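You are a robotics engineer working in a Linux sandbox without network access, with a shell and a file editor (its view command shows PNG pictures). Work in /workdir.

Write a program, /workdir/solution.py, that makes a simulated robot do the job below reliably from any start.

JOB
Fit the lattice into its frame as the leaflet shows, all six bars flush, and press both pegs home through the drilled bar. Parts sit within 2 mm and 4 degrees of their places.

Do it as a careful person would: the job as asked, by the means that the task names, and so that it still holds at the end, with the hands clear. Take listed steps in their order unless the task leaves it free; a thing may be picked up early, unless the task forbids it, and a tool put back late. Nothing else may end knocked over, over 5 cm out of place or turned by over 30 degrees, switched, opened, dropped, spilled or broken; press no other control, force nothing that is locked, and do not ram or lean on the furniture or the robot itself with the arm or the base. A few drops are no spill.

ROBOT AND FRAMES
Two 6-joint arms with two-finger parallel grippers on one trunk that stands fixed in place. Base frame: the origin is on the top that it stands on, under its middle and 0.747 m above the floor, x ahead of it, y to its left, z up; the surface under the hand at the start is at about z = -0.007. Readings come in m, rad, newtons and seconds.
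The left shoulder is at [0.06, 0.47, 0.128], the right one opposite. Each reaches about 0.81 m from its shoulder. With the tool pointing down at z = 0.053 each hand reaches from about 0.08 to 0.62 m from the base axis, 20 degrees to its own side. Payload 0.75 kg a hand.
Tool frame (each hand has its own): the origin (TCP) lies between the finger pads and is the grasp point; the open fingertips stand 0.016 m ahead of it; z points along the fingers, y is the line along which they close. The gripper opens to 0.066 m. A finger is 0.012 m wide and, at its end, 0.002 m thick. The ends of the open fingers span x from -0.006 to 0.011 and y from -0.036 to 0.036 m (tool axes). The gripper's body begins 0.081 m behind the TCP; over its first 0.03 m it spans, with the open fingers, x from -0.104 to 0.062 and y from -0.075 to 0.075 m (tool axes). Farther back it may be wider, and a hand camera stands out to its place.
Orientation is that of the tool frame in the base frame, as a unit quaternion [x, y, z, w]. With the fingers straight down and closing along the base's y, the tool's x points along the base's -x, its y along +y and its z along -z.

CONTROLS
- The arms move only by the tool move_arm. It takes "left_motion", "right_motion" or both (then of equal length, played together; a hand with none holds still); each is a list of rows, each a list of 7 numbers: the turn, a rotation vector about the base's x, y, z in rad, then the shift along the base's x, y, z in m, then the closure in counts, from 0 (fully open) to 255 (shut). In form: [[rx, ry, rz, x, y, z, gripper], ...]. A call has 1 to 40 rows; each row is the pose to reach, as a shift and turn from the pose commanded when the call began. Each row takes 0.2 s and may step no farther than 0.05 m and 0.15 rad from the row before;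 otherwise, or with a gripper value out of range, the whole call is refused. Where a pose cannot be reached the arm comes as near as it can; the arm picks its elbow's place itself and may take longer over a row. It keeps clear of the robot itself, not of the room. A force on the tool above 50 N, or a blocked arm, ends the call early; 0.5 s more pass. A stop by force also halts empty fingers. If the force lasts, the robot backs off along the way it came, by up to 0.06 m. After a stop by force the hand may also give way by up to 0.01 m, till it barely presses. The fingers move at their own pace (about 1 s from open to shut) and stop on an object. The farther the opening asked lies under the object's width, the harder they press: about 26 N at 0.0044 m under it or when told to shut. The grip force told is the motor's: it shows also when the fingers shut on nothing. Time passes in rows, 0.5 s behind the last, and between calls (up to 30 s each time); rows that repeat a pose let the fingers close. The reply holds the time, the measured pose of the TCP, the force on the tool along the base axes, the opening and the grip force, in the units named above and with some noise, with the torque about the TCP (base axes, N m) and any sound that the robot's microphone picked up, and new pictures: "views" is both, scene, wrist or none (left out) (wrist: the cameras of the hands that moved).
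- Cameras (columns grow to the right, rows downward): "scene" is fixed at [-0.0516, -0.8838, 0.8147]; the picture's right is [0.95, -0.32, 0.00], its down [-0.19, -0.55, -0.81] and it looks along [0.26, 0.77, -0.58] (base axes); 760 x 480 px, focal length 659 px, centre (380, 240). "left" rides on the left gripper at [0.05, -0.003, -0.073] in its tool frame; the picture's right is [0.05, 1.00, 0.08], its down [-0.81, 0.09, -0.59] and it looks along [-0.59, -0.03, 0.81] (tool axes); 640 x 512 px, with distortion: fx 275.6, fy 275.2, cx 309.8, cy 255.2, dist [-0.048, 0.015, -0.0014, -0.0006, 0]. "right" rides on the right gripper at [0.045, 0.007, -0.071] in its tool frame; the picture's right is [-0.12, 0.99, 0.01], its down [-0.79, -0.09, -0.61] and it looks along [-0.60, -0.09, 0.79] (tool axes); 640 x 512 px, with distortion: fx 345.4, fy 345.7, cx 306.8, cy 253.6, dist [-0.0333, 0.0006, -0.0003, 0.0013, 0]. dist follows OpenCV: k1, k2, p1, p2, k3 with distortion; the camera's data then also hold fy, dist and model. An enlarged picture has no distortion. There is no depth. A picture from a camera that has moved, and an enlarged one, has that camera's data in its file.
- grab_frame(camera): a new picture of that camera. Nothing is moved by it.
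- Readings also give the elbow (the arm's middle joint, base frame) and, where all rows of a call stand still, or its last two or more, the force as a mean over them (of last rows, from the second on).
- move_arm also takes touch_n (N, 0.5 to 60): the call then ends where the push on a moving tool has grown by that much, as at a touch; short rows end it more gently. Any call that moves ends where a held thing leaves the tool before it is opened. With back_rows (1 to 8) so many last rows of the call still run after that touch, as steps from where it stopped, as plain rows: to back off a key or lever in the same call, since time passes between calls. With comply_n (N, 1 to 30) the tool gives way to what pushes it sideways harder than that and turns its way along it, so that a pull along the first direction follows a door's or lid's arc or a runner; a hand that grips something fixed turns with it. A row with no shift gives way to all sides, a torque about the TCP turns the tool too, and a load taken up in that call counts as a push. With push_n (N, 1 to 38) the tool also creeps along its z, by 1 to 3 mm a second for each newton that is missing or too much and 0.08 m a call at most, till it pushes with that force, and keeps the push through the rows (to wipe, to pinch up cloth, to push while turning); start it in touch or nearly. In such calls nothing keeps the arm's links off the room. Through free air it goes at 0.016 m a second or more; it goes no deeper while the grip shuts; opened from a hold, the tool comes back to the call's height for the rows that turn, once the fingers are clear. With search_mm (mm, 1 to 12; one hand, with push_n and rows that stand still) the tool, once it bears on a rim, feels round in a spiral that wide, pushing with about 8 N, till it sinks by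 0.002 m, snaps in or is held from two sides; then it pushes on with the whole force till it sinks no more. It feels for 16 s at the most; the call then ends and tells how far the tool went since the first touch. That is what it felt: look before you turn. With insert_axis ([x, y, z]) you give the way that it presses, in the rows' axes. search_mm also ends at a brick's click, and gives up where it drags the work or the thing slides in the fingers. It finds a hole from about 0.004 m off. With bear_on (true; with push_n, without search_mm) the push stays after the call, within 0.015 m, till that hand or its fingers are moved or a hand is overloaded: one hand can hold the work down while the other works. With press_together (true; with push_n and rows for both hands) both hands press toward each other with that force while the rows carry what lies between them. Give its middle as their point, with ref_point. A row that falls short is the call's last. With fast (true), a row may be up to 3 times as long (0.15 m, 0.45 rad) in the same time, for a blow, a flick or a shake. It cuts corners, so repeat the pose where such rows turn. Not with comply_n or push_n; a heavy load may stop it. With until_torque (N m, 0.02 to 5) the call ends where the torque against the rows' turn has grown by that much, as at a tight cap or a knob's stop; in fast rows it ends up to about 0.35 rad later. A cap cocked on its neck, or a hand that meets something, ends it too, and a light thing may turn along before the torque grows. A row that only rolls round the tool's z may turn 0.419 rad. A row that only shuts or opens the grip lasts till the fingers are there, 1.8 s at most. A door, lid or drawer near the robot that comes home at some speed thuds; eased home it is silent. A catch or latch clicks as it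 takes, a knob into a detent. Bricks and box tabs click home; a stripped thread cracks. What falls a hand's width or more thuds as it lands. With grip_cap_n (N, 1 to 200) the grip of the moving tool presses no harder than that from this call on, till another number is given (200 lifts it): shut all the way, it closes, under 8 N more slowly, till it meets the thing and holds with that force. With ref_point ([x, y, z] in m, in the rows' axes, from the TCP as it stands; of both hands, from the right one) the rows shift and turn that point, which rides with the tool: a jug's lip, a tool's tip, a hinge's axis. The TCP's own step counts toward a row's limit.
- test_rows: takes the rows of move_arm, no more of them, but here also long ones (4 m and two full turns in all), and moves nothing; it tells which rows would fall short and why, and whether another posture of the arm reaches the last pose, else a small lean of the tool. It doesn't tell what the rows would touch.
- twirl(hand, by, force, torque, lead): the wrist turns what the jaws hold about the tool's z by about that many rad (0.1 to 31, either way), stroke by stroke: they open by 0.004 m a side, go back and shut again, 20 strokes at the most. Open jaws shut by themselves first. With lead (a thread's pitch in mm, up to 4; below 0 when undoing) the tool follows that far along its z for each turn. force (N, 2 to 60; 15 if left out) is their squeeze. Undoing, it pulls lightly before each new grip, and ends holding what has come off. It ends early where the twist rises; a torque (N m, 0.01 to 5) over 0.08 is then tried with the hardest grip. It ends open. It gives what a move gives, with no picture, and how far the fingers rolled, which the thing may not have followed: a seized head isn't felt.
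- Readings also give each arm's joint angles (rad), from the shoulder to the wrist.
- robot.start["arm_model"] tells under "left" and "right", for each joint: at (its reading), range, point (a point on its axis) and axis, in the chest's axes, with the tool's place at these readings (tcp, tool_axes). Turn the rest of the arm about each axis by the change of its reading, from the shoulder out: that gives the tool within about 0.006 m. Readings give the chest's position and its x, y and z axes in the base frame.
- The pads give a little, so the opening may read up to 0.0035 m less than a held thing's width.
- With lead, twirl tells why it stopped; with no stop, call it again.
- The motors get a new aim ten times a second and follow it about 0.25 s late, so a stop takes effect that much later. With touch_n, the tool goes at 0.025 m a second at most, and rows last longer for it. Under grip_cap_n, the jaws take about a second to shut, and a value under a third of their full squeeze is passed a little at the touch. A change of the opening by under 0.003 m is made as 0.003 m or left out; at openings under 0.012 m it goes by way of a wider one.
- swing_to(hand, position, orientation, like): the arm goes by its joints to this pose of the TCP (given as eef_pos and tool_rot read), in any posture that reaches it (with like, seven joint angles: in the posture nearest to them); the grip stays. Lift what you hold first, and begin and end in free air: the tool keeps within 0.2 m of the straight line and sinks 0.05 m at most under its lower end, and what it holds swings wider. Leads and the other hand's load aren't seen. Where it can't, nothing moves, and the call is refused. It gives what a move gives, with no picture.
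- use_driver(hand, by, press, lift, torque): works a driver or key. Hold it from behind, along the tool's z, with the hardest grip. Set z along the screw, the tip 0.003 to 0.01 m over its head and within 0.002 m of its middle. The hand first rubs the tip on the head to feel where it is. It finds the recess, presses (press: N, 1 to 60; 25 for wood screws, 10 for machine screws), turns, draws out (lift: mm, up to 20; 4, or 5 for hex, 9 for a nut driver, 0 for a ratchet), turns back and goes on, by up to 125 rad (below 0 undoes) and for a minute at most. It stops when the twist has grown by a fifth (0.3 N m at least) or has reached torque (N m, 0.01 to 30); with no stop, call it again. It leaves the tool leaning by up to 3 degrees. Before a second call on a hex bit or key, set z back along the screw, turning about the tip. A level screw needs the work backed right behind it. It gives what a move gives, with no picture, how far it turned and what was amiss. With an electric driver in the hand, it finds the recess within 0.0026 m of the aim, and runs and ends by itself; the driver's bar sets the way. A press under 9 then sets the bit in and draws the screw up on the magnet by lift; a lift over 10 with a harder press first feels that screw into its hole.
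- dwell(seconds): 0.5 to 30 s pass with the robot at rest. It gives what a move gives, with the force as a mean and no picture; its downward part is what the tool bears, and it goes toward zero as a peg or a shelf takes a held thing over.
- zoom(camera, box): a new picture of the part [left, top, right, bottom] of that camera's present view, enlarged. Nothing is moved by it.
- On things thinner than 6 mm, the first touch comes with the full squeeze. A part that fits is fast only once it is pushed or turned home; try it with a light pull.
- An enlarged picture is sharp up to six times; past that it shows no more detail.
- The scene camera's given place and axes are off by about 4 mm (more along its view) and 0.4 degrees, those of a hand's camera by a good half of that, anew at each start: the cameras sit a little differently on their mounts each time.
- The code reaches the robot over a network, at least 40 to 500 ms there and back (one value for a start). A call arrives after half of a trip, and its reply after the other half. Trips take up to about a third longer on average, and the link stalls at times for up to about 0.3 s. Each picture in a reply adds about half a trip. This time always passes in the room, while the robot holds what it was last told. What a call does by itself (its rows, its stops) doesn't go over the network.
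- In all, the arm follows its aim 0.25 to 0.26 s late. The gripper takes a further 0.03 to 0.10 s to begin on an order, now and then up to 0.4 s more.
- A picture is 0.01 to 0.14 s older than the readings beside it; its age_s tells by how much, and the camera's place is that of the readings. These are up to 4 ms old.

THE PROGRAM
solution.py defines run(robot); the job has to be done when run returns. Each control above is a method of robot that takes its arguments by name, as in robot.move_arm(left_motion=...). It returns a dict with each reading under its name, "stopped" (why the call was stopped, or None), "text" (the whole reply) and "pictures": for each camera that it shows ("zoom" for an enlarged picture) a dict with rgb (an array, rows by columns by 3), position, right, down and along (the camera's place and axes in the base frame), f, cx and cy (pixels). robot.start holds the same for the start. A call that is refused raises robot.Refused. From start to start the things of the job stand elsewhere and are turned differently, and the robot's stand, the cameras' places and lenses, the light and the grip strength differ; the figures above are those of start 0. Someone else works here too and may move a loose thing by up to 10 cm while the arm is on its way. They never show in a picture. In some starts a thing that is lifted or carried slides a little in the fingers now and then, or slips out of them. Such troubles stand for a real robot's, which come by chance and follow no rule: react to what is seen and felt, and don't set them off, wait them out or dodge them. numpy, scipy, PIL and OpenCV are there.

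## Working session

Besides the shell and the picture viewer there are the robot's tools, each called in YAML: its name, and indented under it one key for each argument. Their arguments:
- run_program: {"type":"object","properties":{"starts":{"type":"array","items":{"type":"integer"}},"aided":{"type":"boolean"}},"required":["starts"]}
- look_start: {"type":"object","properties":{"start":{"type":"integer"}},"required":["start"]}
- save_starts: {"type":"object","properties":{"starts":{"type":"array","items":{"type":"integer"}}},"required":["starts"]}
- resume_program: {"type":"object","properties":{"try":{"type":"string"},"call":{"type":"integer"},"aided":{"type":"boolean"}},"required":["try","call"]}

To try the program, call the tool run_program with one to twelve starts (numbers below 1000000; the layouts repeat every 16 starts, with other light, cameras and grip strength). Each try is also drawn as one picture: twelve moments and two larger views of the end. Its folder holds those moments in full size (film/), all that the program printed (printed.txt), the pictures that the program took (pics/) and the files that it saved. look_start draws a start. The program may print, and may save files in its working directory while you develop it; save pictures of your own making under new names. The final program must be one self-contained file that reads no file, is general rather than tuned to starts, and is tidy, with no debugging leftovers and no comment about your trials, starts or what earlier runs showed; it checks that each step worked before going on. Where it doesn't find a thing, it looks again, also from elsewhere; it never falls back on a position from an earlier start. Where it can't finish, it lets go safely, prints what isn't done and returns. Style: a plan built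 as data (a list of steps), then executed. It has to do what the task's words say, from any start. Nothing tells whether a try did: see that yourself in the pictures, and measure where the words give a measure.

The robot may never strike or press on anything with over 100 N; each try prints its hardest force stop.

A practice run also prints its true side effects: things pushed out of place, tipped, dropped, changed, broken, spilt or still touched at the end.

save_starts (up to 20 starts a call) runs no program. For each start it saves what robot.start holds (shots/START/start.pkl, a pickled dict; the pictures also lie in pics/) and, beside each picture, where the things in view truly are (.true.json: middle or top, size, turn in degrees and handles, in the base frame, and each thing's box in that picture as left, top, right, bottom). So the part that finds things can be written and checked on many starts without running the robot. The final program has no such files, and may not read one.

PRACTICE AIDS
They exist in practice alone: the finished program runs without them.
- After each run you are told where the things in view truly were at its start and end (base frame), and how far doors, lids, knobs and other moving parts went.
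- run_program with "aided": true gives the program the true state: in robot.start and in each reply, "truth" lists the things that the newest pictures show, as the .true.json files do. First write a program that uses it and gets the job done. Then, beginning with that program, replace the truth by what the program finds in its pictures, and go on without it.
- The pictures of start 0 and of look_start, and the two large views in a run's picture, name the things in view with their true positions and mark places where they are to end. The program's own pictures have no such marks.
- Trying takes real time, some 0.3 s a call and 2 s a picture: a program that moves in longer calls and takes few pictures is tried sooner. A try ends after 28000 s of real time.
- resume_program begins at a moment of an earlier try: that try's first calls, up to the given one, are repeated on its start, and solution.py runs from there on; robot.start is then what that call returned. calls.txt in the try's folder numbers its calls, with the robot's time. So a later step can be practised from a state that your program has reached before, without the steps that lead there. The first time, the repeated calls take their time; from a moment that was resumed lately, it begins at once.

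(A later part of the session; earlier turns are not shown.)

```bash
cd /workdir && cat src/e_job.py
```

```text
# ---------------------------------------------------------------- the work

CARRY_HEIGHT = 0.066
JAW_ROOM = 0.007  # between a bar and each open finger
FINGER_ROOM = 0.015  # a gap beside a bar that a finger enters with ease
LEANS = np.radians([-16, -8, 0, 8, 16, 23, 30, 36])
PASSING_LEANS = LEANS[LEANS > 0.2]  # these leave room for the other hand
ENDS = (np.eye(4), flat(0, 0, 0, np.pi))
QUARTER = pose(turn([-np.pi / 2, 0, 0]))  # from an upturned bar's axes to a toppled one's, and on to an upright one's
SMOOTH = ('brown', 'drilled', UPTURNED + 'pale')  # no notch on their top shows a shift along them
PLAY_ALONG = {kind: 0.0001 if kind in SMOOTH else 0.004 for kind in NAMES}
IN_HAND = {kind: (play, 0.001, 0.002, 0.002, 0.06, 0.006) for kind, play in PLAY_ALONG.items()}
IN_HAND['peg'] = (0.0015, 0.0015, 0.002, 0.04, 0.03, 0.001)
SEATED = 0.0065  # an end of a held bar that stands no higher than this is in its notch
SLIPS = sorted(itertools.product(range(-1, 5), range(-5, 6)), key=lambda slip: 1.1 * abs(slip[0]) + abs(slip[1]))
PAD, PAD_TIP = np.array([[0.002, 0, 0.008], [0.002, 0, 0.016]])  # where a bar and a peg are held, in the tool's frame
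Load = namedtuple('Load', 'arm kind source hold')
HAND_OUTLINE = np.array([[x, s * y, z] for s in (-1, 0, 1) for x, y, z in (
    (0, 0.036, 0.016), (0.035, 0.082, -0.08), (-0.035, 0.082, -0.08), (0, 0.082, -0.08), (0.064, 0.012, -0.07),
    (-0.104, 0.025, -0.085), (-0.104, 0.025, -0.15), (0.035, 0.035, -0.22), (-0.035, 0.035, -0.22))])
TOO_AWKWARD = 15  # the cost above which another way is sought
PEG_JAWS = 0.014  # the opening with which the fingers reach for a lost peg
FINGER_OUTLINE = np.array([[0.002 + x * (0.006 + 0.25 * s), y * (PEG_JAWS / 2 + 0.002 + 0.4 * s), SHUT_FINGERTIP - s]
                           for x in (-1, 0, 1) for y in (-1, 1) for s in np.arange(0, 0.07, 0.003)])


def plan_relay(plan, T, goal, spots):
    """The first leg of the easiest way from T to the goal by one of the spots, with the cost of both legs."""
    legs = [(plan(T, spot), plan(spot, goal)) for spot in spots]
    return cheapest([(first[0] + second[0] + 2, *first[1:]) for first, second in legs] or [[np.inf] * 5])


class Job:
    """The steps of the job. Each raises Trouble where its check fails."""

    def __init__(self, robot):
        self.arms = [Arm(robot, 'left'), Arm(robot, 'right')]
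        self.bench = self.load = self.lost_at = None
        self.out, self.tried, self.looks, self.hunts, self.dragged = list(self.arms), [], 0, 0, False

    # ---- getting about

    def ahead(self):
        """The frame's pose, turned so that its x axis points away from the robot."""
        return flat(*self.bench.frame[:3, 3], wrap(yaw_of(self.bench.frame), np.pi / 2))

    def crowding(self, arm, T, leaflet=True):
        """A cost for the hand coming near its arm's foot, the mast, or the leaflet that leans behind the frame."""
        points = apply(T, HAND_OUTLINE)
        x, y, z = points.T
        room = [(points - arm.shoulder) @ unit((T[:3, 3] - arm.shoulder) * [1, 1, 0]) - 0.05 + (z > 0.18),
                np.hypot(x + 0.25 * np.maximum(z - 0.08, 0), y) - np.interp(z, (0.05, 0.12), (0.05, 0.025))]
        if leaflet:
            x, y, z = apply(inv(self.ahead()), points).T
            room.append(np.maximum.reduce([self.bench.side / 2 + 0.04 + 0.45 * z - x, np.abs(y) - 0.3, z - 0.27]))
        return (max(0, 0.04 - np.min(room)) / 0.015) ** 2

    def travel(self, arm, goal, look=False):
        """Takes the hand to a goal, high over the parts and crossing on the robot's side."""
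        here, way = arm.tool, []
        z = max(0.12, min(here[2, 3], goal[2, 3]))
        if here[2, 3] < z - 0.01 and norm(gap(goal, here)[:2]) > 0.05:
            way.append(shifted(here, -here[:3, 2] * (z - here[2, 3])))
        if abs(goal[1, 3] - here[1, 3]) > 0.15 and goal[0, 3] > max(here[0, 3], 0.25) + 0.05:
            way.append(pose(goal[:3, :3], [max(here[0, 3], 0.25), goal[1, 3], max(z, goal[2, 3])]))
        return arm.go(*way, goal, look=look)

    def engage(self, arm):
        """Parks every arm but this one."""
        for other in self.out:
            if other is not arm:
                self.travel(other, pose(hand_turn(-0.5 * other.sign), [0.26, 0.44 * other.sign, 0.24]))
        self.out = [arm] if arm else []

    def viewpoint(self, arm, target, distance, yaw):
        """A comfortable pose from which the camera looks down on the target."""
        def option(lean):
            x, y, _ = unit((target - arm.shoulder) * [1, 1, 0])
            R = turn(np.array([y, -x, 0]) * lean) @ hand_turn(yaw, -0.35)
            return pose(R, target - R @ apply(arm.lens, distance * unit(np.array([0, -0.15, 1]))))
        return option(min(np.arange(0.1, 0.8, 0.05), key=lambda lean: arm.strain(option(lean)) + 3 * lean))

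    def look_at(self, arm, T, yaw, distance=0.29):
        self.engage(arm)
        self.load, arm.jaws = None, FULL_OPENING
        return self.travel(arm, self.viewpoint(arm, T[:3, 3], distance, yaw), look=True)

    # ---- looking

    def scan(self, arm):
        """Pictures of this arm's half of the table, from the outside inward, each time from a new line."""
        self.engage(arm)
        arm.jaws = FULL_OPENING
        dx, dy = ((0, 0), (0.035, -0.04), (-0.025, 0.04))[self.looks % 3]
        stations = [pose(hand_turn(-arm.sign * np.pi / 2, lean), [0.27 + dx, arm.sign * (y + dy * (lean == 0)), 0.3])
                    for y, lean in ((0.62, 0), (0.48, 0), (0.35, 0), (0.22, 0), (0.13, 0.15))]
        return [self.travel(arm, T, look=True) for T in stations]

    def look_round(self, arm, point, distance):
        """Pictures of a point from up to four sides, as slanting as the room allows."""
        self.engage(arm)
        self.load, arm.jaws, views = None, FULL_OPENING, []
        for quarter, yaw in enumerate((0.1, 0.8, 1.5, 2.2)):
            above, axis = self.viewpoint(arm, point, distance, -arm.sign * yaw), turn([0, 0, quarter * np.pi / 2])[0]
            options = [(np.inf, None)]
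            for slant, back in itertools.product((-0.2, 0, 0.2, 0.35), (0, 0.03, 0.06)):
                T = about(point, slant * axis) @ above @ flat(0, 0, -back)
                if apply(T, HAND_OUTLINE)[:, 2].min() > self.bench.table() + 0.06 and arm.cramp(T) < 1:
                    options.append((self.effort(arm, T) - 10 * slant + 50 * back, T))
            cost, T = cheapest(options)
            if cost < TOO_AWKWARD:
                views.append(self.travel(arm, T, look=True))
        if len(views) < 2:
            raise Trouble(f'the {arm.name} camera cannot look there')
        return views

    def survey(self):
        """Finds the frame, calibrates both arms on it and finds the parts."""
        overview, sightings, frame = [], [], None
        for arm in self.arms:
            views = self.scan(arm)
            overview += views
            fits = [(view, *spot_frame(view)) for view in views[2:]]
            best = max((found for _, found, _ in fits), key=merit)
            if frame is None and best.support < 0.8:
                raise Trouble('the frame is not seen')
            frame = flat(*best.pose[:2, 3], 0.005, yaw_of(best.pose)) if frame is None else frame
            for yaw, distance in ((2.2, 0.3), (1.5, 0.27), (0.8, 0.34), (0.1, 0.3)):
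                view = arm.go(self.viewpoint(arm, frame[:3, 3], distance, -arm.sign * yaw), look=True)
                fits.append((view, *spot_frame(view)))
            say('sightings', np.round([f[1].support for f in fits], 2))
            fits = [(view, found, side) for view, found, side in fits if found.support > 0.8]
            if len(fits) < 4:
                raise Trouble(f'the {arm.name} camera does not see the frame well')
            for view, found, side in fits:
                quarters = np.round((yaw_of(frame) - yaw_of(found.pose)) / (np.pi / 2))
                seen = inv(view.pose) @ found.pose @ flat(0, 0, 0, quarters * np.pi / 2)
                sightings.append((view, pose(seen[:3, :3], seen[:3, 3] / side), found.cov))
        frame, side = calibrate(self.arms, sightings, frame, 0.24)
        close = [view for view, _, _ in sightings]
        for view in overview + close:
            view.pose = view.arm.camera(view.joints)[0]
        say('side', round(side, 4), [(a.bias, a.mount) for a in self.arms], frame)
        self.bench = Bench(frame, side, close)
        self.bench.take_stock(overview)

    # ---- taking and leaving

    def grasp(self, arm, kind, T, hold, width_play=0.0035):
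        """Goes down on a part from close above and grips it. Gives the hold as it turned out.

        The fingers shut even where one is held up on a neighbour, which draws the part away from that.
        """
        arm.go(T @ hold @ flat(0, 0, -0.018), step=0.006)
        for near_enough in (0.003, 0.004, 0.005):
            arm.go(T @ hold, step=0.006)
            say('grasp', gap(arm.tool, T @ hold) * 1e3)
            arrived = norm(gap(arm.tool, T @ hold)[:3]) < near_enough
            if arrived or arm.force[2] > 20:
                break
        arm.grip(0)
        say('width', round(arm.opening * 1e3, 1))
        if not arrived or abs(arm.opening + 0.001 - 2 * self.bench.shapes[kind].half[1]) > width_play:
            raise Trouble(f'the hand has no proper grip on the {NAMES[kind]}')
        x, _, z = apply(inv(T), arm.tool[:3, 3])
        return pose(hold[:3, :3], [x, 0, z])

    def in_hand(self, others=(), enough=0.92):
        """The tool's pose on the held part, from the arm's latest picture.

        The part may have slid or pivoted: ever larger slips are tried, till one has enough support.
        """
        arm, kind, _, hold = self.load
        reach, pad = (0.003, PAD_TIP) if kind == 'peg' else (0.006, PAD)
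        best, best_rating = None, -1
        for slide, pivot in SLIPS:
            guess = arm.tool @ about(pad, [0, 0.08 * pivot, 0]) @ inv(hold) @ flat(0, 0, 0.004 * slide)
            found = fit(self.bench.shapes[kind], guess, [arm.view], IN_HAND[kind], others, reach, tinted=False)
            rating = found.support * (1 - 2 * (abs(slide) + abs(pivot)) / max(found.count, 100))
            if rating > best_rating:
                best, best_rating = found, rating
            if best.support > enough:
                break
        say('held', best, arm.tool @ inv(hold))
        if arm.opening < 0.003 or best_rating < (0.3 if kind == 'peg' else 0.55):
            raise Trouble(f'the {NAMES[kind]} is not seen in the hand')
        if best_rating >= 0.55:
            self.load = self.load._replace(hold=inv(best.pose) @ arm.tool)
        return self.load.hold

    def let_go(self, arm):
        arm.go(raised(arm.tool, 0.0005), touching=True)
        arm.grip(min(arm.opening + 0.011, FULL_OPENING))
        arm.go(raised(arm.tool, 0.04), step=0.01)

    def put_down(self, T):
        arm, _, _, hold = self.load
        here = arm.tool @ inv(hold)
        arm.go(flat(*here[:2, 3], T[2, 3] + CARRY_HEIGHT, yaw_of(here)) @ hold, step=0.01, touching=True)
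        arm.go(*[S @ hold for S in self.bar_route(T, here)[-2::-1]], step=0.02)
        for z in (0.035, 0.02, 0.013):
            arm.go(arm.steer(raised(T, z) @ hold, T[:3, 3]), step=0.005)
        arm.go(arm.steer(T @ hold, T[:3, 3]), step=0.003, push=2)
        self.let_go(arm)

    # ---- bars

    def bar_hold(self, lean):
        """The tool's pose on a bar: near its middle, but clear of the bar that crosses there."""
        bench = self.bench
        return pose(hand_turn(0, lean), [-0.085 * bench.side - 0.012 * np.sin(lean), 0, bench.height / 2 + 0.001])

    def side_hold(self, lean):
        """The tool's pose on a toppled bar: so far from its middle that the other hand has room."""
        return pose(hand_turn(0, lean), [-0.17 * self.bench.side, 0, WIDTH * self.bench.side / 2 + 0.005])

    def bar_route(self, A, B):
        """A bar's poses between two places: drawn back from the leaflet, and round the arm's foot."""
        ahead, half = self.ahead(), self.bench.side / 2
        A, B = raised(A, CARRY_HEIGHT), raised(B, CARRY_HEIGHT)
        x, y, _ = A[:3, 3]
        lane = min(x, ahead[0, 3] - 0.01 - max(0, np.tan(yaw_of(ahead)) * (y - ahead[1, 3])))
        by_foot = abs(y) > 0.37
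        lane = max(lane, 0.16 + half) if by_foot else lane
        along = A[:3, 0] / A[0, 0] if abs(A[0, 0]) > 0.8 else np.array([1.0, 0, 0])
        back = shifted(A, along * (lane - x))
        return [A, back] + [shifted(back, [0, np.sign(y) * 0.36 - back[1, 3], 0])] * int(by_foot) + [B]

    def plan_bar(self, T, goal):
        """The easiest way to take a bar from T to the goal: (cost, arm, hold, T, goal), ends chosen."""
        options = []
        for arm, lean, a, b in itertools.product(self.arms, LEANS, ENDS, ENDS):
            hold = self.bar_hold(lean)
            first, last = T @ a @ hold, goal @ b @ hold
            cost = 3 * lean ** 2 + abs(lean) + 0.3 * abs(sum(arm.bearings(first)) - sum(arm.bearings(last)))
            cost += max(arm.strain(S @ hold) for S in self.bar_route(T @ a, goal @ b))
            cost += self.crowding(arm, last) + 2 * self.crowding(arm, first, leaflet=False)
            cost += self.bench.tightness('pale', first)
            options.append((cost, arm, hold, T @ a, goal @ b))
        return cheapest(options)

    def approach_bar(self, arm, kind, T, hold):
        """Measures a bar from above, then from just over its grip. Gives its pose."""
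        def checked(found):
            say('bar', found, T)
            if merit(found) < least or norm(gap(found.pose, T)[:3]) > 0.03 or bench.is_fixed(found.pose):
                raise Trouble(f'the {NAMES[kind]} is not where it was')
            return flat(*found.pose[:3, 3], yaw_of(found.pose)) if spread is ON_TABLE else found.pose

        bench, shape, others = self.bench, self.bench.shapes[kind], self.bench.surroundings(T)
        spread, least = (ASKEW, 0.65) if bench.is_askew(T) else (ON_TABLE, 0.75)
        for _ in range(2):
            whole = self.look_at(arm, T, yaw_of(T @ hold))
            T = checked(fit_along(shape, T, [whole], spread, others, STRAY))
            seen = bench.sort_of(T, [whole]) if kind in BARS else kind
            if seen != kind:
                bench.mistaken.append(Part(seen, T))
                raise Trouble(f'that is not a {NAMES[kind]}')
            arm.jaws = 2 * (shape.half[1] + JAW_ROOM)
            close = arm.go(T @ hold @ flat(0, 0, -0.038), step=0.02, look=True)
            T = checked(fit(shape, T, [close], (PLAY_ALONG[kind], *spread[1:]), others, tinted=False))
            if not bench.seems_shifted(kind, T, close):
                break
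        return T

    def drag_clear(self, arm, kind, T, hold, rooms):
        """Drags a toppled bar from a neighbour under the shut fingertips, shoving the opposite one aside."""
        spot = [hold[0, 3], 0, self.bench.shapes[kind].half[2]]
        touch = T @ pose(hold[:3, :3], spot) @ flat(-0.002, 0, -SHUT_FINGERTIP)
< truncated lines 272-551 >
...')]
        cost, arm, hold, T, goal = cheapest(plans)
        say('plan', 'peg', arm.name, round(cost, 2), np.degrees(np.arccos(-hold[2, 2])).round(), np.degrees([yaw_of(T), yaw_of(goal)]))
        if cost == np.inf:
            raise Trouble('the peg is out of reach')
        whole = self.look_at(arm, bench.block[0][1], yaw_of(T), 0.2)
        T = checked(fit_along(shape, bench.block[0][1], [whole], ON_TABLE), whole)
        arm.jaws = 0.022
        close = arm.go(T @ hold @ flat(0, 0, -0.03), step=0.02, look=True)
        T = checked(fit(shape, bench.block[0][1], [close], ON_TABLE, tinted=False), close)
        bench.take(T)
        return arm, hold, T, goal

    def reach_cost(self, arm, tool):
        """A cost for reaching down among the parts to this pose, and away again. It grows with each try."""
        points = apply(tool, np.r_[HAND_OUTLINE[HAND_OUTLINE[:, 2] < 0], FINGER_OUTLINE])
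        if points[:, 2].min() < self.bench.table() - 0.004 or abs(tool[2, 1]) > 0.3 or arm.cramp(tool) >= 1:
            return np.inf
        cost = self.effort(arm, tool) + arm.strain(raised(tool @ flat(0, 0, -0.08), 0.06)) / 4 + 30 * tool[2, 1] ** 2
        cost += np.interp(self.bench.clearance(points), (-0.001, 0.004), (5, 0), left=np.inf) + 2 * arm.cramp(tool) ** 4
        return cost + 5 * sum(norm(gap(tool, T) * np.repeat([10, 1], 3)) < 0.5 for T in self.tried)

    def plan_fallen_peg(self, arm, T, goal):
        """Like plan_peg, for a peg that may lean or lie: the hand takes it leaning one way and sets it the other."""
        options, lying = [], 1 - T[2, 2] ** 2
        ways = [T @ flat(0, 0, 0, spin) @ pose(turn([0, flip, 0]))
                for spin in np.radians(np.arange(0, 360, 15)) for flip in (0, np.pi)]
        for lean in np.radians(np.arange(-40, 51, 10)):
            hold = raised(self.peg_hold(lean), -0.002 * lying)
            tools = [raised(first, 0.001 * lying ** 2) @ hold for first in ways]
            taking, tool, first = cheapest((self.reach_cost(arm, S), S, first) for S, first in zip(tools, ways))
            setting, last = self.turn_round(arm, goal, hold) if taking < np.inf else (0, goal)
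            cost = taking + setting + 3 * (lean - 0.2) ** 2 * (lean > 0) + abs(lean - 0.2)
            options.append((cost, arm, inv(first) @ tool, first, last))
        return cheapest(options)

    def plan_peg_shift(self, arm, T, goal):
        """Like plan_peg, but takes a lying peg by its middle, only to lay it where it is easy to take by an end."""
        bench, lying = self.bench, pose(turn([0, np.pi / 2, 0]))
        radius, _, half = bench.shapes['peg'].half
        spots = [flat(*apply(S, [x, 0, 0])[:2], bench.table() + radius, yaw) for S in bench.free_spots()
                 for x in (-0.07, 0.07) for yaw in np.radians([0, 60, 120]) if S[1, 3] * arm.sign > 0]
        later, spot = cheapest([(self.plan_fallen_peg(arm, S @ lying, goal)[0], S) for S in spots] or [(np.inf, T)])
        options = []
        for lean, a, b in itertools.product(LEANS, ENDS, ENDS):
            hold = pose(hand_turn(0, lean), [0, 0, -0.0015]) @ flat(*-PAD_TIP)
            first = flat(*T[:3, 3], np.arctan2(T[1, 2], T[0, 2])) @ a
            last = raised(spot, half * abs(T[2, 2])) @ b
            tilt = pose(turn([0, a[0, 0] * np.arccos(T[2, 2]), 0]))
            cost = self.reach_cost(arm, first @ hold) + self.reach_cost(arm, last @ hold) + abs(lean) + later + 2
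            options.append((cost, arm, inv(tilt) @ hold, first @ tilt, last @ tilt))
        return cheapest(options)

    def plan_lost_peg(self, arms, T, goal):
        """Arm, hold, pose and goal for a lost peg. The goal is a spot on the table if the peg lies awkwardly."""
        options = [self.plan_fallen_peg(arm, T, goal) for arm in arms]
        if cheapest(options)[0] > 5 and abs(T[2, 2]) < 0.8:
            options += [self.plan_peg_shift(arm, T, goal) for arm in arms]
        cost, *plan = cheapest(options)
        say('plan', 'lost', round(cost, 2), plan[0].name, np.degrees(np.arcsin(plan[1][0, 2])).round(), (plan[2] @ plan[1])[:3, 2], [round(o[0], 1) for o in options], plan[3][:3, 3])
        if cost > TOO_AWKWARD:
            raise Trouble('the fallen peg is out of reach')
        return plan

    def hunt_peg(self):
        """Looks for a peg where it was lost, or else round the block, each time from elsewhere. Gives its pose."""
        bench = self.bench
        if self.lost_at is None and not bench.block:
            raise Trouble('the peg block is not seen')
        x, y, _ = bench.block[0][1][:3, 3] if self.lost_at is None else self.lost_at
        near = apply(flat(x, y, bench.table(), 2 * self.hunts), [0.03 * self.hunts, 0, 0])
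        self.hunts += 1
        arm = min(self.arms, key=lambda arm: norm(near - arm.shoulder))
        return bench.find_lost_peg(self.look_round(arm, near, 0.26), near, 0.14)

    def approach_lost_peg(self, T, goal):
        """Like approach_peg, for a lost peg that has been found at T."""
        bench, (arm, *_) = self.bench, self.plan_lost_peg(self.arms, T, goal)
        T = bench.find_lost_peg(self.look_round(arm, T[:3, 3], 0.17), T[:3, 3], 0.02)
        arm, hold, T, goal = self.plan_lost_peg([arm], T, goal)
        self.lost_at, self.hunts, arm.jaws = T[:3, 3], 0, PEG_JAWS
        self.tried.append(T @ hold)
        before = T @ hold @ flat(0, 0, -0.03)
        self.travel(arm, raised(before, 0.06))
        found = fit(bench.shapes['peg'], T, [arm.go(before, step=0.01, look=True)], IN_HAND['peg'],
                    bench.surroundings(T), reach=0.003, tinted=False)
        say('peg', found, T)
        if found.support < 0.45:
            raise Trouble('the peg is not where it was')
        return arm, hold, pose(T[:3, :3], found.pose[:3, 3]), goal

    def enter_hole(self, arm, seat):
        """Brings the held peg's foot over its hole and pushes it in till it is fast.

        On the rim the peg skids aside or gives way in the fingers, so the hand's height alone does not tell.
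        """
        def foot(hold):
            return apply(arm.tool @ inv(hold), [0, 0, -half]) - mouth

        def sinks(depth, **how):
            arm.go(arm.steer(raised(over, -depth) @ hold, mouth), touching=True, **how)
            say('in', foot(hold) * 1e3, arm.force)
            return foot(hold)[2] + norm(foot(hold)[:2]) < -depth / 3

        def is_seen_in():
            return foot(self.in_hand([(bench.panel(), bench.frame)]))[2] < -0.003

        bench, half, deep = self.bench, self.bench.shapes['peg'].half[2], self.bench.height - 0.006
        offsets = 0.0015 * np.array([(0, 0), (0, 0), (1, 0), (-1, 0), (0, 1), (0, -1), (2, 0), (-2, 0)])
        for misses, offset in enumerate(offsets):
            arm.go(raised(bench.frame @ seat, bench.height + 0.02) @ self.load.hold, step=0.005, look=True)
            try:
                bench.follow_frame(arm.view)
            except Trouble:
                if misses and sinks(deep, step=0.002, push=4):  # the peg was in after all, and had lifted the panel
                    return
                raise
            hold = self.in_hand(enough=0.92 if misses else 0.7)
            over = bench.frame @ seat @ flat(*offset, bench.height)
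            mouth = apply(over, [0, 0, -half])
            for z in (0.008, 0.005, 0.003, 0.002, 0.0015, 0.001):
                arm.go(arm.steer(raised(over, z) @ hold, mouth), step=0.0015)
                say('over', foot(hold) * 1e3)
                if z <= 0.003 and norm(foot(hold)[:2]) < 0.0007:
                    break
            if sinks(0.008, step=0.001, look=True) and is_seen_in() and sinks(deep, step=0.002, push=4):
                if foot(hold)[2] < -0.01:
                    arm.press(36, lambda: arm.heard_snap or foot(hold)[2] < -bench.height - 0.004)
                return
            arm.go(raised(arm.tool, 0.02), step=0.003, touching=True)
        raise Trouble('the peg does not go in')

    def set_peg(self, count):
        """Stands a peg in a hole of the drilled bar, so that count of them are in."""
        bench = self.bench
        if bench.count('peg') >= count:
            return
        place = max(bench.open_places('peg'), key=lambda p: norm(bench.goal(p)[:3, 3] - self.arms[0].shoulder))
        just_lost = self.lost_at is not None and self.hunts < 2 and bench.missing(['peg'])
        if just_lost or not any(part.kind == 'peg' for part in bench.loose):
            T = self.hunt_peg()
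            if bench.is_in_hole(place, T):
                bench.filled.append(place)
                return
            arm, hold, T, goal = self.approach_lost_peg(T, bench.goal(place))
        else:
            arm, hold, T, goal = self.approach_peg(bench.goal(place))
        hold, seat = self.grasp(arm, 'peg', T, hold), inv(bench.frame) @ goal
        if not bench.is_over_frame(goal):
            spot = flat(*goal[:3, 3], yaw_of(goal))
            self.load = Load(arm, 'peg', spot, inv(spot) @ goal @ hold)
            self.put_down(spot)
            raise Trouble('the peg had to be put on a free spot first')
        standing = flat(*T[:2, 3], max(T[2, 3], bench.peg_standing(T)[2, 3]), yaw_of(T @ hold))
        self.load = Load(arm, 'peg', standing, hold)
        arm.go(raised(T, 0.03) @ hold, step=0.005, touching=True)
        self.forget_snap()
        bench.follow_frame(arm.go(raised(T, 0.05) @ hold, raised(goal, CARRY_HEIGHT) @ hold, step=0.02, look=True))
        self.in_hand(enough=0.7)
        self.enter_hole(arm, seat)
        self.load = None
        bench.filled.append(place)
        self.let_go(arm)

    def press_peg(self, count):
        """Presses the latest peg with the shut fingertips, harder and harder, till it snaps home."""
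        def snapped():
            return any(arm.heard_snap for arm in self.arms)

        self.set_peg(count)
        bench, place, options = self.bench, self.bench.filled[-1], []
        top = bench.shapes['peg'].half * [0, 0, 1]
        for arm, lean in itertools.product(self.arms, LEANS):
            hold = pose(hand_turn(0, lean), top) @ flat(-0.002, 0, -SHUT_FINGERTIP)
            cost, T = self.turn_round(arm, bench.goal(place), hold)
            options.append((cost + 3 * abs(lean) + 0.4 * (arm not in self.out), arm, inv(bench.frame) @ T @ hold))
        cost, arm, home = cheapest(options)
        say('plan', 'press', arm.name, round(cost, 2), np.degrees(np.arccos(-home[2, 2])).round())
        self.engage(arm)
        arm.jaws = 0
        bench.follow_frame(self.travel(arm, raised(bench.frame @ home, 0.06), look=True))
        off = bench.peg_top(place, arm.view) - apply(bench.goal(place), top)
        bench.follow_frame(arm.go(raised(bench.frame @ home, 0.03), step=0.01, look=True))
        T = bench.frame @ home
        for z in (0.012, 0.008, 0.005, 0.004, 0.003):
            arm.go(arm.steer(raised(shifted(T, off), z), T[:3, 3]), step=0.002)
            say('above', gap(arm.tool, shifted(T, off)) * 1e3)
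            if z <= 0.005 and norm(gap(arm.tool, shifted(T, off))[:2]) < 0.001:
                break
        with contextlib.suppress(Trouble):
            arm.go(arm.steer(shifted(T, off * [0.7, 0.7, 0]), T[:3, 3]), step=0.002, push=3)
            arm.press(44, lambda: snapped() or gap(arm.tool, T)[2] < -0.005)
            if snapped() and arm.force[2] < 18:
                arm.bear_down(6)
        rise = gap(arm.tool, T)[2]
        say('pressed', np.array([0, 0, rise]) * 1e3, arm.force, snapped())
        arm.go(raised(arm.tool, 0.04), step=0.008, touching=True)
        if rise < -0.003 and not snapped():
            bench.filled.remove(place)
            self.lost_at = bench.goal(place)[:3, 3]
            raise Trouble('the fingertips did not meet the peg')
        if not snapped() or rise > 0.005:
            raise Trouble('the peg is not home')
        self.forget_snap()

    # ---- ending

    def inspect(self):
        """Looks the finished panel over."""
        arm = self.arms[self.looks % 2]
        self.bench.follow_frame(self.look_at(arm, self.bench.frame, -arm.sign * 1.4))
        for place in self.bench.filled:
            if place.kind != 'peg' and not self.bench.is_flush(place, arm.view):
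                raise Trouble(f'a {NAMES[place.kind]} does not look flush')

    def free_hands(self):
        """Puts back what a hand holds, and lifts the hands clear."""
        if self.load and self.load.arm.holds():
            with contextlib.suppress(Trouble):
                self.put_down(self.load.source)
        if self.load and self.load.kind == 'peg':
            self.lost_at, self.load = self.load.arm.tool[:3, 3], None
        for arm in self.out:
            if arm.tool[2, 3] < 0.09:
                self.let_go(arm)

    def start_over(self):
        """Frees the hands and looks at the whole table again, twice if a bar is missing."""
        self.free_hands()
        for strict in (True, False):
            self.looks += 1
            if self.bench:
                self.bench.take_stock([view for arm in self.arms for view in self.scan(arm)], strict)
            if not (self.bench and self.bench.missing(BARS)):
                break

    def withdraw(self):
        self.free_hands()
        self.engage(None)


# ---------------------------------------------------------------- the plan

Step = namedtuple('Step', 'title action arguments', defaults=[()])
PLAN = [
    Step('find the frame and the parts', Job.survey),
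    Step('fit the first pale bar', Job.fit_bar, ('pale', 1)),
    Step('fit the second pale bar', Job.fit_bar, ('pale', 2)),
    Step('fit the third pale bar', Job.fit_bar, ('pale', 3)),
    Step('fit the first brown bar', Job.fit_bar, ('brown', 1)),
    Step('fit the second brown bar', Job.fit_bar, ('brown', 2)),
    Step('fit the drilled bar', Job.fit_bar, ('drilled', 1)),
    Step('set the first peg', Job.set_peg, (1,)),
    Step('press the first peg home', Job.press_peg, (1,)),
    Step('set the second peg', Job.set_peg, (2,)),
    Step('press the second peg home', Job.press_peg, (2,)),
    Step('check that all bars are flush', Job.inspect),
]
LAST_STEP = Step('take the hands away', Job.withdraw)
ATTEMPTS = 9


def carry_out(robot, job, step):
    """Tries a step till its checks pass. Tells whether they did."""
    for attempt in range(ATTEMPTS):
        try:
            if attempt and step is not LAST_STEP:
                job.start_over()
            step.action(job, *step.arguments)
            return True
        except (Trouble, robot.Refused) as trouble:
            say('TROUBLE', trouble)
            print(f'Trying to {step.title}: {trouble}')
    return False


def run(robot):
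    job = Job(robot)
    left_over = list(itertools.dropwhile(lambda step: carry_out(robot, job, step), PLAN))
    if not carry_out(robot, job, LAST_STEP):
        left_over.append(LAST_STEP)
    say('NOT' if left_over else 'DONE')
    print('Not done: ' + '; '.join(step.title for step in left_over) if left_over else 'All steps are done.')
```

```bash
cd /workdir && sed -n 268,556p src/e_job.py
```

```text
    def drag_clear(self, arm, kind, T, hold, rooms):
        """Drags a toppled bar from a neighbour under the shut fingertips, shoving the opposite one aside."""
        spot = [hold[0, 3], 0, self.bench.shapes[kind].half[2]]
        touch = T @ pose(hold[:3, :3], spot) @ flat(-0.002, 0, -SHUT_FINGERTIP)
        way, clear = 1 if rooms[0] < rooms[1] else -1, FINGER_ROOM - rooms.min()
        strokes = [clear + FINGER_ROOM + 0.003, clear - 0.002] if rooms.sum() < 2 * FINGER_ROOM else [clear + 0.002]
        arm.grip(0)
        arm.go(raised(touch, 0.006), step=0.006)
        arm.go(*[raised(touch, -0.004) @ flat(0, way * y, 0) for y in [0] + strokes], step=0.002, touching=True)
        say('dragged', np.array(strokes) * 1e3 * way, gap(arm.tool, touch) * 1e3, arm.force)
        arm.go(raised(arm.tool, 0.04), step=0.008, touching=True)

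    def pick_bar(self, arm, kind, T, hold):
        """Grips a bar and lifts it. Gives its pose and the hold.

        A finger that has a neighbour beside it keeps closer to the bar, so that its tip enters the gap.
        """
        T = self.approach_bar(arm, kind, T, hold)
        rooms, half = self.bench.finger_room(kind, T @ hold), self.bench.shapes[kind].half
        say('room', rooms * 1e3)
        hemmed_in = TOPPLED in kind and rooms.min() < 0.008 and not self.bench.is_askew(T)
        self.dragged = hemmed_in and not self.dragged
        if self.dragged:
            self.drag_clear(arm, kind, T, hold, rooms)
            raise Trouble(f'the {NAMES[kind]} had to be dragged clear first')
        plays = np.clip(rooms / 2 - 0.002, 0.0015, JAW_ROOM)
        T = shifted(T, (T @ hold)[:3, 1] * (plays[1] - plays[0]) / 2)
        arm.jaws = 2 * half[1] + plays.sum()
        self.load = Load(arm, kind, T, self.grasp(arm, kind, T, hold))
        arm.go(raised(T, 0.03) @ self.load.hold, step=0.01)
        return T, self.load.hold

    def push_bar(self, arm, stages):
        """Takes the hand through these poses and pushes the bar down. Gives the bar's pose as then seen."""
        arm.go(*stages, step=0.002, push=9, look=True)
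        T = arm.tool @ inv(self.in_hand([(self.bench.panel(), self.bench.frame)]))
        say('ends', self.bench.proud(T) * 1e3)
        return T

    def sweep_bar(self, arm, T, seat):
        """With one end of the bar in, slides the other to and fro on its rail, so that it finds its notch."""
        level = self.bench.frame @ seat
        level = level @ flat(apply(inv(level), T[:3, 3])[0], 0, 0)
        pivot = min(self.bench.ends(T), key=lambda end: end[2])
        say('sweep')
        swings = [about(pivot, [0, 0, angle]) for angle in (0, 0.04, -0.04, 0)]
        return self.push_bar(arm, [swing @ level @ self.load.hold for swing in swings])

    def seat_bar(self, arm, kind, seat):
        """Lowers one end into its notch, slides its shoulder against the rail and lets the other end down."""
        def tipped(end, pitch, slide, z):
            corner = np.array([end * (0.5 - LAP) * bench.side, 0, -height / 2])
            return bench.frame @ seat @ flat(end * slide, 0, z) @ about(corner, [0, end * pitch, 0]) @ hold

        def cost(end):
            drift = end * (bench.frame[:3, 3] - bench.origin) @ (bench.frame @ seat)[:3, 0]
            return min(arm.strain(tipped(end, pitch, 0, height)), 9) + 60 * drift + 2 * tried.count(end)

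        bench, height, tried, first_hold = self.bench, self.bench.height, [], self.load.hold
        pitch, slide = (0.12, 0.003) if kind == 'pale' else (0.2, 0.0045)
        for _ in range(6):
            hold = self.in_hand()
            bench.follow_frame(arm.view, [(bench.shapes[kind], arm.tool @ inv(hold))])
            end, low = min((-1, 1), key=cost), height / 2 - 0.007
            arm.go(tipped(end, pitch, -slide, height + 0.014), step=0.008)
            for z in (0.007, 0.004, 0.003, 0.002):
                over = tipped(end, pitch, -slide, height + z)
                trim = arm.steer(over, (over @ inv(hold))[:3, 3]) @ inv(over)
                arm.go(trim @ over, step=0.003)
                aside = apply(inv(bench.frame @ seat), bench.ends(arm.tool @ inv(hold)))[:, 1]
                say('over', end, aside * 1e3, gap(arm.tool, over) * 1e3)
                if z < 0.005 and np.abs(aside).max() < 0.0005:
                    break
            stages = [(pitch, -slide, low), (0.62 * pitch, 0.7 * slide, low - 0.0005),
                      (0, slide, low - 0.0015), (0, slide, 0)]
            T = self.push_bar(arm, [trim @ tipped(end, *stage) for stage in stages])
            if bench.proud(T).min() < SEATED < bench.proud(T).max():
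                T = self.sweep_bar(arm, T, seat)
            if bench.proud(T).max() < SEATED:
                return
            tried.append(end)
            slide += 0.001
            if first_hold[2, 3] - self.load.hold[2, 3] > 0.005:
                say('regrasp')
                self.let_go(arm)
                self.load = self.load._replace(hold=self.grasp(arm, kind, T, first_hold))
            arm.go(raised(arm.tool, height), step=0.006, touching=True)
            arm.go(raised(bench.frame @ seat, CARRY_HEIGHT) @ self.load.hold, step=0.012, look=True)
        raise Trouble(f'the {NAMES[kind]} does not go in')

    def perch(self):
        """Where a bar rests across the frame for either hand: its shoulder on one rail, its lap on the other."""
        side = self.bench.side
        middle = flat(-SPACING / 2 * side, -RAIL / 2 * side, (HEIGHT - LOWER_CUT / 2) * side, np.pi / 2)
        return self.ahead() @ middle @ pose(turn([0, LOWER_CUT / (1 - 1.5 * RAIL), 0]))

    def pass_on(self, kind, T, goal, direct):
        """Lays a bar down where another has lain, or else across the frame, if that makes its way easier."""
        cost, arm, hold, start, spot = plan_relay(self.plan_bar, T, goal, self.bench.free_spots())
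        if min(cost, direct) > TOO_AWKWARD:
            cost, arm, hold, start, spot = plan_relay(self.plan_bar, T, goal, self.bench.free_spots() + [self.perch()])
        say('relay', round(direct, 1), round(cost, 1))
        if cost >= direct:
            return T
        self.pick_bar(arm, kind, start, hold)
        self.put_down(spot)
        return spot

    def lay_flat(self, kind, T):
        """Takes a bar that leans on something to a free spot, where it tips onto one of its faces."""
        options = [self.plan_bar(unrolled(T), spot) for spot in self.bench.free_spots()]
        cost, arm, hold, level, spot = cheapest(options or [[np.inf] * 5])
        say('plan', 'leaning', round(cost, 2))
        if cost == np.inf:
            raise Trouble(f'there is no room to lay the {NAMES[kind]} down')
        level = unrolled(self.approach_bar(arm, kind, T, inv(T) @ level @ hold) @ inv(T) @ level)
        self.load = Load(arm, kind, spot, self.grasp(arm, kind, level, raised(hold, -0.003), width_play=0.012))
        self.put_down(spot)

    def fetch_bar(self, kind, T, goal):
        """Picks an upright bar and carries it over its goal. Gives the goal, turned as the bar is."""
        cost, arm, hold, T, goal = self.plan_bar(T, goal)
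        if cost > 5:
            cost, arm, hold, T, goal = self.plan_bar(self.pass_on(kind, T, goal, cost), goal)
        say('plan', kind, arm.name, round(cost, 2), np.degrees(np.arcsin(hold[0, 2])).round(), np.degrees([yaw_of(T), yaw_of(goal)]))
        if cost == np.inf:
            raise Trouble(f'the {NAMES[kind]} is out of reach')
        T, hold = self.pick_bar(arm, kind, T, hold)
        arm.go(*[S @ hold for S in self.bar_route(T, goal)], step=0.02, look=True)
        return goal

    def effort(self, arm, T):
        return arm.strain(T) + self.crowding(arm, T)

    def meeting_place(self, grips):
        """Where two hands best hold a bar together. grips are their (arm, hold) pairs."""
        way = grips[0][0].sign * np.sign(grips[0][1][0, 3])
        options, yaws, rolls = [], way * np.radians([55, 90, 125]), np.radians([-55, -35, 35, 55])
        for x, y, yaw, roll in itertools.product((0.21, 0.25, 0.29), (-0.06, 0, 0.06), yaws, rolls):
            T = flat(x, y, 0.15, yaw) @ pose(turn([roll, 0, 0]))
            if all((T @ hold)[2, 2] < -0.3 for _, hold in grips):
                options.append((sum(self.effort(arm, T @ hold @ flat(0, 0, -back))
                                    for arm, hold in grips for back in (0, 0.09)), T))
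        cost, T = cheapest(options)
        say('meet', round(cost, 2), T[:3, 3], np.degrees(Rotation.from_matrix(T[:3, :3]).as_euler('xyz')))
        if cost == np.inf:
            raise Trouble('the hands cannot meet')
        return T

    def hand_over(self, kind, change, hold):
        """Passes the held bar to the other hand. That takes it as this kind, whose axes differ by change."""
        giver, held, source, grip = self.load
        taker, shape = self.arms[giver is self.arms[0]], self.bench.shapes[kind]
        source = raised(source, shape.half[2] - self.bench.shapes[held].half[2])
        meeting = self.meeting_place([(giver, inv(change) @ grip), (taker, hold)])
        giver.go(meeting @ inv(change) @ grip, step=0.02, look=True)
        T = giver.tool @ inv(self.in_hand()) @ change
        self.out, taker.jaws = [giver, taker], 0.045
        try:
            for distance, spread in zip((0.09, 0.04), IN_OTHER_HAND):
                view = taker.go(T @ hold @ flat(0, 0, -distance), look=True)
                found = max((fit(shape, T @ flat(0, y, 0), [view], spread, reach=0.008, tinted=False)
                             for y in (0, -0.006, 0.006)), key=merit)
                say('bar', found, T)
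                if merit(found) < 0.6:
                    raise Trouble(f'the {NAMES[kind]} is not seen in the other hand')
                T = found.pose
            self.load = Load(taker, kind, source, self.grasp(taker, kind, T, hold))
        finally:
            idle = giver if self.load.arm is taker else taker
            idle.grip(0.045)
            idle.go(idle.tool @ flat(0, 0, -0.08), step=0.015)
            self.engage(self.load.arm)

    def plan_fallen_bar(self, state, T, goal):
        """The easiest way to right a bar and take it to the goal: (cost, picker, grip, end, fitter, hold, goal)."""
        picks, fits = [], []
        for arm, lean, end in itertools.product(self.arms, PASSING_LEANS, ENDS):
            hold = self.bar_hold(lean)
            grip = end @ (hold if state == UPTURNED else self.side_hold(lean))
            cost = self.effort(arm, T @ grip) + self.bench.tightness(state + 'pale', T @ grip)
            picks.append((cost + lean, arm, grip, end))
            fits.append((self.effort(arm, goal @ end @ hold) + lean, arm, hold, goal @ end))
        return cheapest((first[0] + last[0], *first[1:], *last[1:]) for first, last in itertools.product(picks, fits)
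                        if (first[1] is last[1]) == (state == UPTURNED))

    def fetch_fallen_bar(self, state, kind, T, goal):
        """Like fetch_bar, for a bar on another face. Each pass from hand to hand rights it by a quarter turn.

        Where the last hand cannot reach the goal, it stands the bar on a free spot.
        """
        cost, picker, grip, end, fitter, hold, target = self.plan_fallen_bar(state, T, goal)
        spots = self.bench.free_spots() if cost == np.inf else []
        if spots:
            cost, picker, grip, end, fitter, hold, target = cheapest(self.plan_fallen_bar(state, T, S) for S in spots)
        say('plan', state, picker.name, round(cost, 2), np.degrees(np.arcsin(hold[0, 2])).round(), len(spots))
        if cost == np.inf:
            raise Trouble(f'the {NAMES[state + kind]} is out of reach')
        T, grip = self.pick_bar(picker, state + kind, T, grip)
        way = self.bar_route(T, target)[:-1]
        picker.go(*[S @ grip for S in way + [raised(way[-1], 0.05)]], step=0.02)
        if state == UPTURNED:
            self.hand_over(TOPPLED + kind, ENDS[1] @ QUARTER, end @ self.side_hold(PASSING_LEANS[0]))
        self.hand_over(kind, QUARTER @ end @ ENDS[1], hold)
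        fitter.go(*[raised(target, z * CARRY_HEIGHT) @ self.load.hold for z in (2, 1)], step=0.02, look=True)
        if not spots:
            return target
        self.put_down(target)
        return self.fetch_bar(kind, target, goal)

    def fit_bar(self, kind, count):
        """Fits a bar of this kind, so that count of them are in."""
        def urgency(part):
            """Fallen bars come first, then the leftmost; but last those that have often been tried."""
            tries = sum(norm(gap(part.pose, S)[:3]) < 0.015 for S in self.tried)
            return part.pose[1, 3] - 2 * bench.stands(*part) - 4 * (tries // 3)

        bench = self.bench
        if bench.count(kind) >= count:
            return
        part = max(bench.stock(kind), key=urgency)
        state, T = part.kind.removesuffix(kind), part.pose
        self.tried.append(T)
        bench.take(T)
        if bench.is_leaning(T):
            self.lay_flat(*part)
            raise Trouble(f'the {NAMES[kind]} had to be laid flat first')
        side = {TOPPLED: -T[1, 3], UPTURNED: T[1, 3]}.get(state, 1)
        place = max(bench.open_places(kind), key=lambda p: side * bench.goal(p)[1, 3])
        goal = bench.goal(place)
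        goal = self.fetch_fallen_bar(state, kind, T, goal) if state else self.fetch_bar(kind, T, goal)
        arm = self.load.arm
        self.seat_bar(arm, kind, inv(bench.frame) @ goal)
        self.let_go(arm)
        if not any(bench.confirm(place, self.look_at(arm, bench.frame, -arm.sign * yaw)) for yaw in (1.4, 0.5, 2.2)):
            raise Trouble(f'the {NAMES[kind]} is not flush')

    # ---- pegs

    def forget_snap(self):
        for arm in self.arms:
            arm.heard_snap = False

    def peg_hold(self, lean):
        """The tool's pose on a peg: so near its top that the fingertips still clear the bar when it is home."""
        return pose(hand_turn(0, lean), [0, 0, self.bench.shapes['peg'].half[2] - 0.004]) @ flat(-0.002, 0, -0.015)

    def turn_round(self, arm, T, hold):
        """A peg can be held from any side: (cost, T turned to the easiest side)."""
        bearing = np.arctan2(*(T[:3, 3] - arm.shoulder)[1::-1])
        ways = [(flat(*T[:3, 3], bearing + a), a) for a in np.radians(np.arange(-135, 136, 15))]
        return cheapest((arm.strain(raised(S, 0.03) @ hold) + self.crowding(arm, S @ hold) + 0.1 * a * a, S)
                        for S, a in ways)

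    def plan_peg(self, T, goal):
        options = []
        for arm, lean in itertools.product(self.arms, np.radians([2, 10, 18, 26, 33, 40])):
            hold = self.peg_hold(lean)
            (one, first), (two, last) = self.turn_round(arm, T, hold), self.turn_round(arm, goal, hold)
            options.append((one + two + 3 * (lean - 0.2) ** 2, arm, hold, first, last))
        return cheapest(options)

    def approach_peg(self, goal):
        """Measures a peg in its block from above, then from just over its grip. Gives arm, hold, pose and goal.

        The goal is a spot on the table if no hand reaches both the block and the hole.
        """
        def checked(block, view):
            say('block', block, bench.block[0][1])
            guess = bench.move_block(block.pose) @ T
            peg = bench.fit_peg(guess, view, block.pose, reach=0.002, tinted=False)
            say('peg', peg, guess)
            if block.support < 0.7:
                raise Trouble('the peg block is not where it was')
            if view is not whole and peg.support < 0.5:
                bench.mistaken.append(Part('peg', guess))
                raise Trouble('the peg does not stand in its block')
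            return flat(*peg.pose[:3, 3], yaw_of(T))

        bench, shape = self.bench, self.bench.shapes['block']
        plans = [self.plan_peg(part.pose, goal) for part in bench.stock('peg')]
        if cheapest(plans)[0] > TOO_AWKWARD:
            spots = [bench.peg_standing(S) for S in bench.free_spots()]
            plans += [plan_relay(self.plan_peg, part.pose, goal, spots) for part in bench.stock('peg')]
        cost, arm, hold, T, goal = cheapest(plans)
        say('plan', 'peg', arm.name, round(cost, 2), np.degrees(np.arccos(-hold[2, 2])).round(), np.degrees([yaw_of(T), yaw_of(goal)]))
        if cost == np.inf:
            raise Trouble('the peg is out of reach')
        whole = self.look_at(arm, bench.block[0][1], yaw_of(T), 0.2)
```

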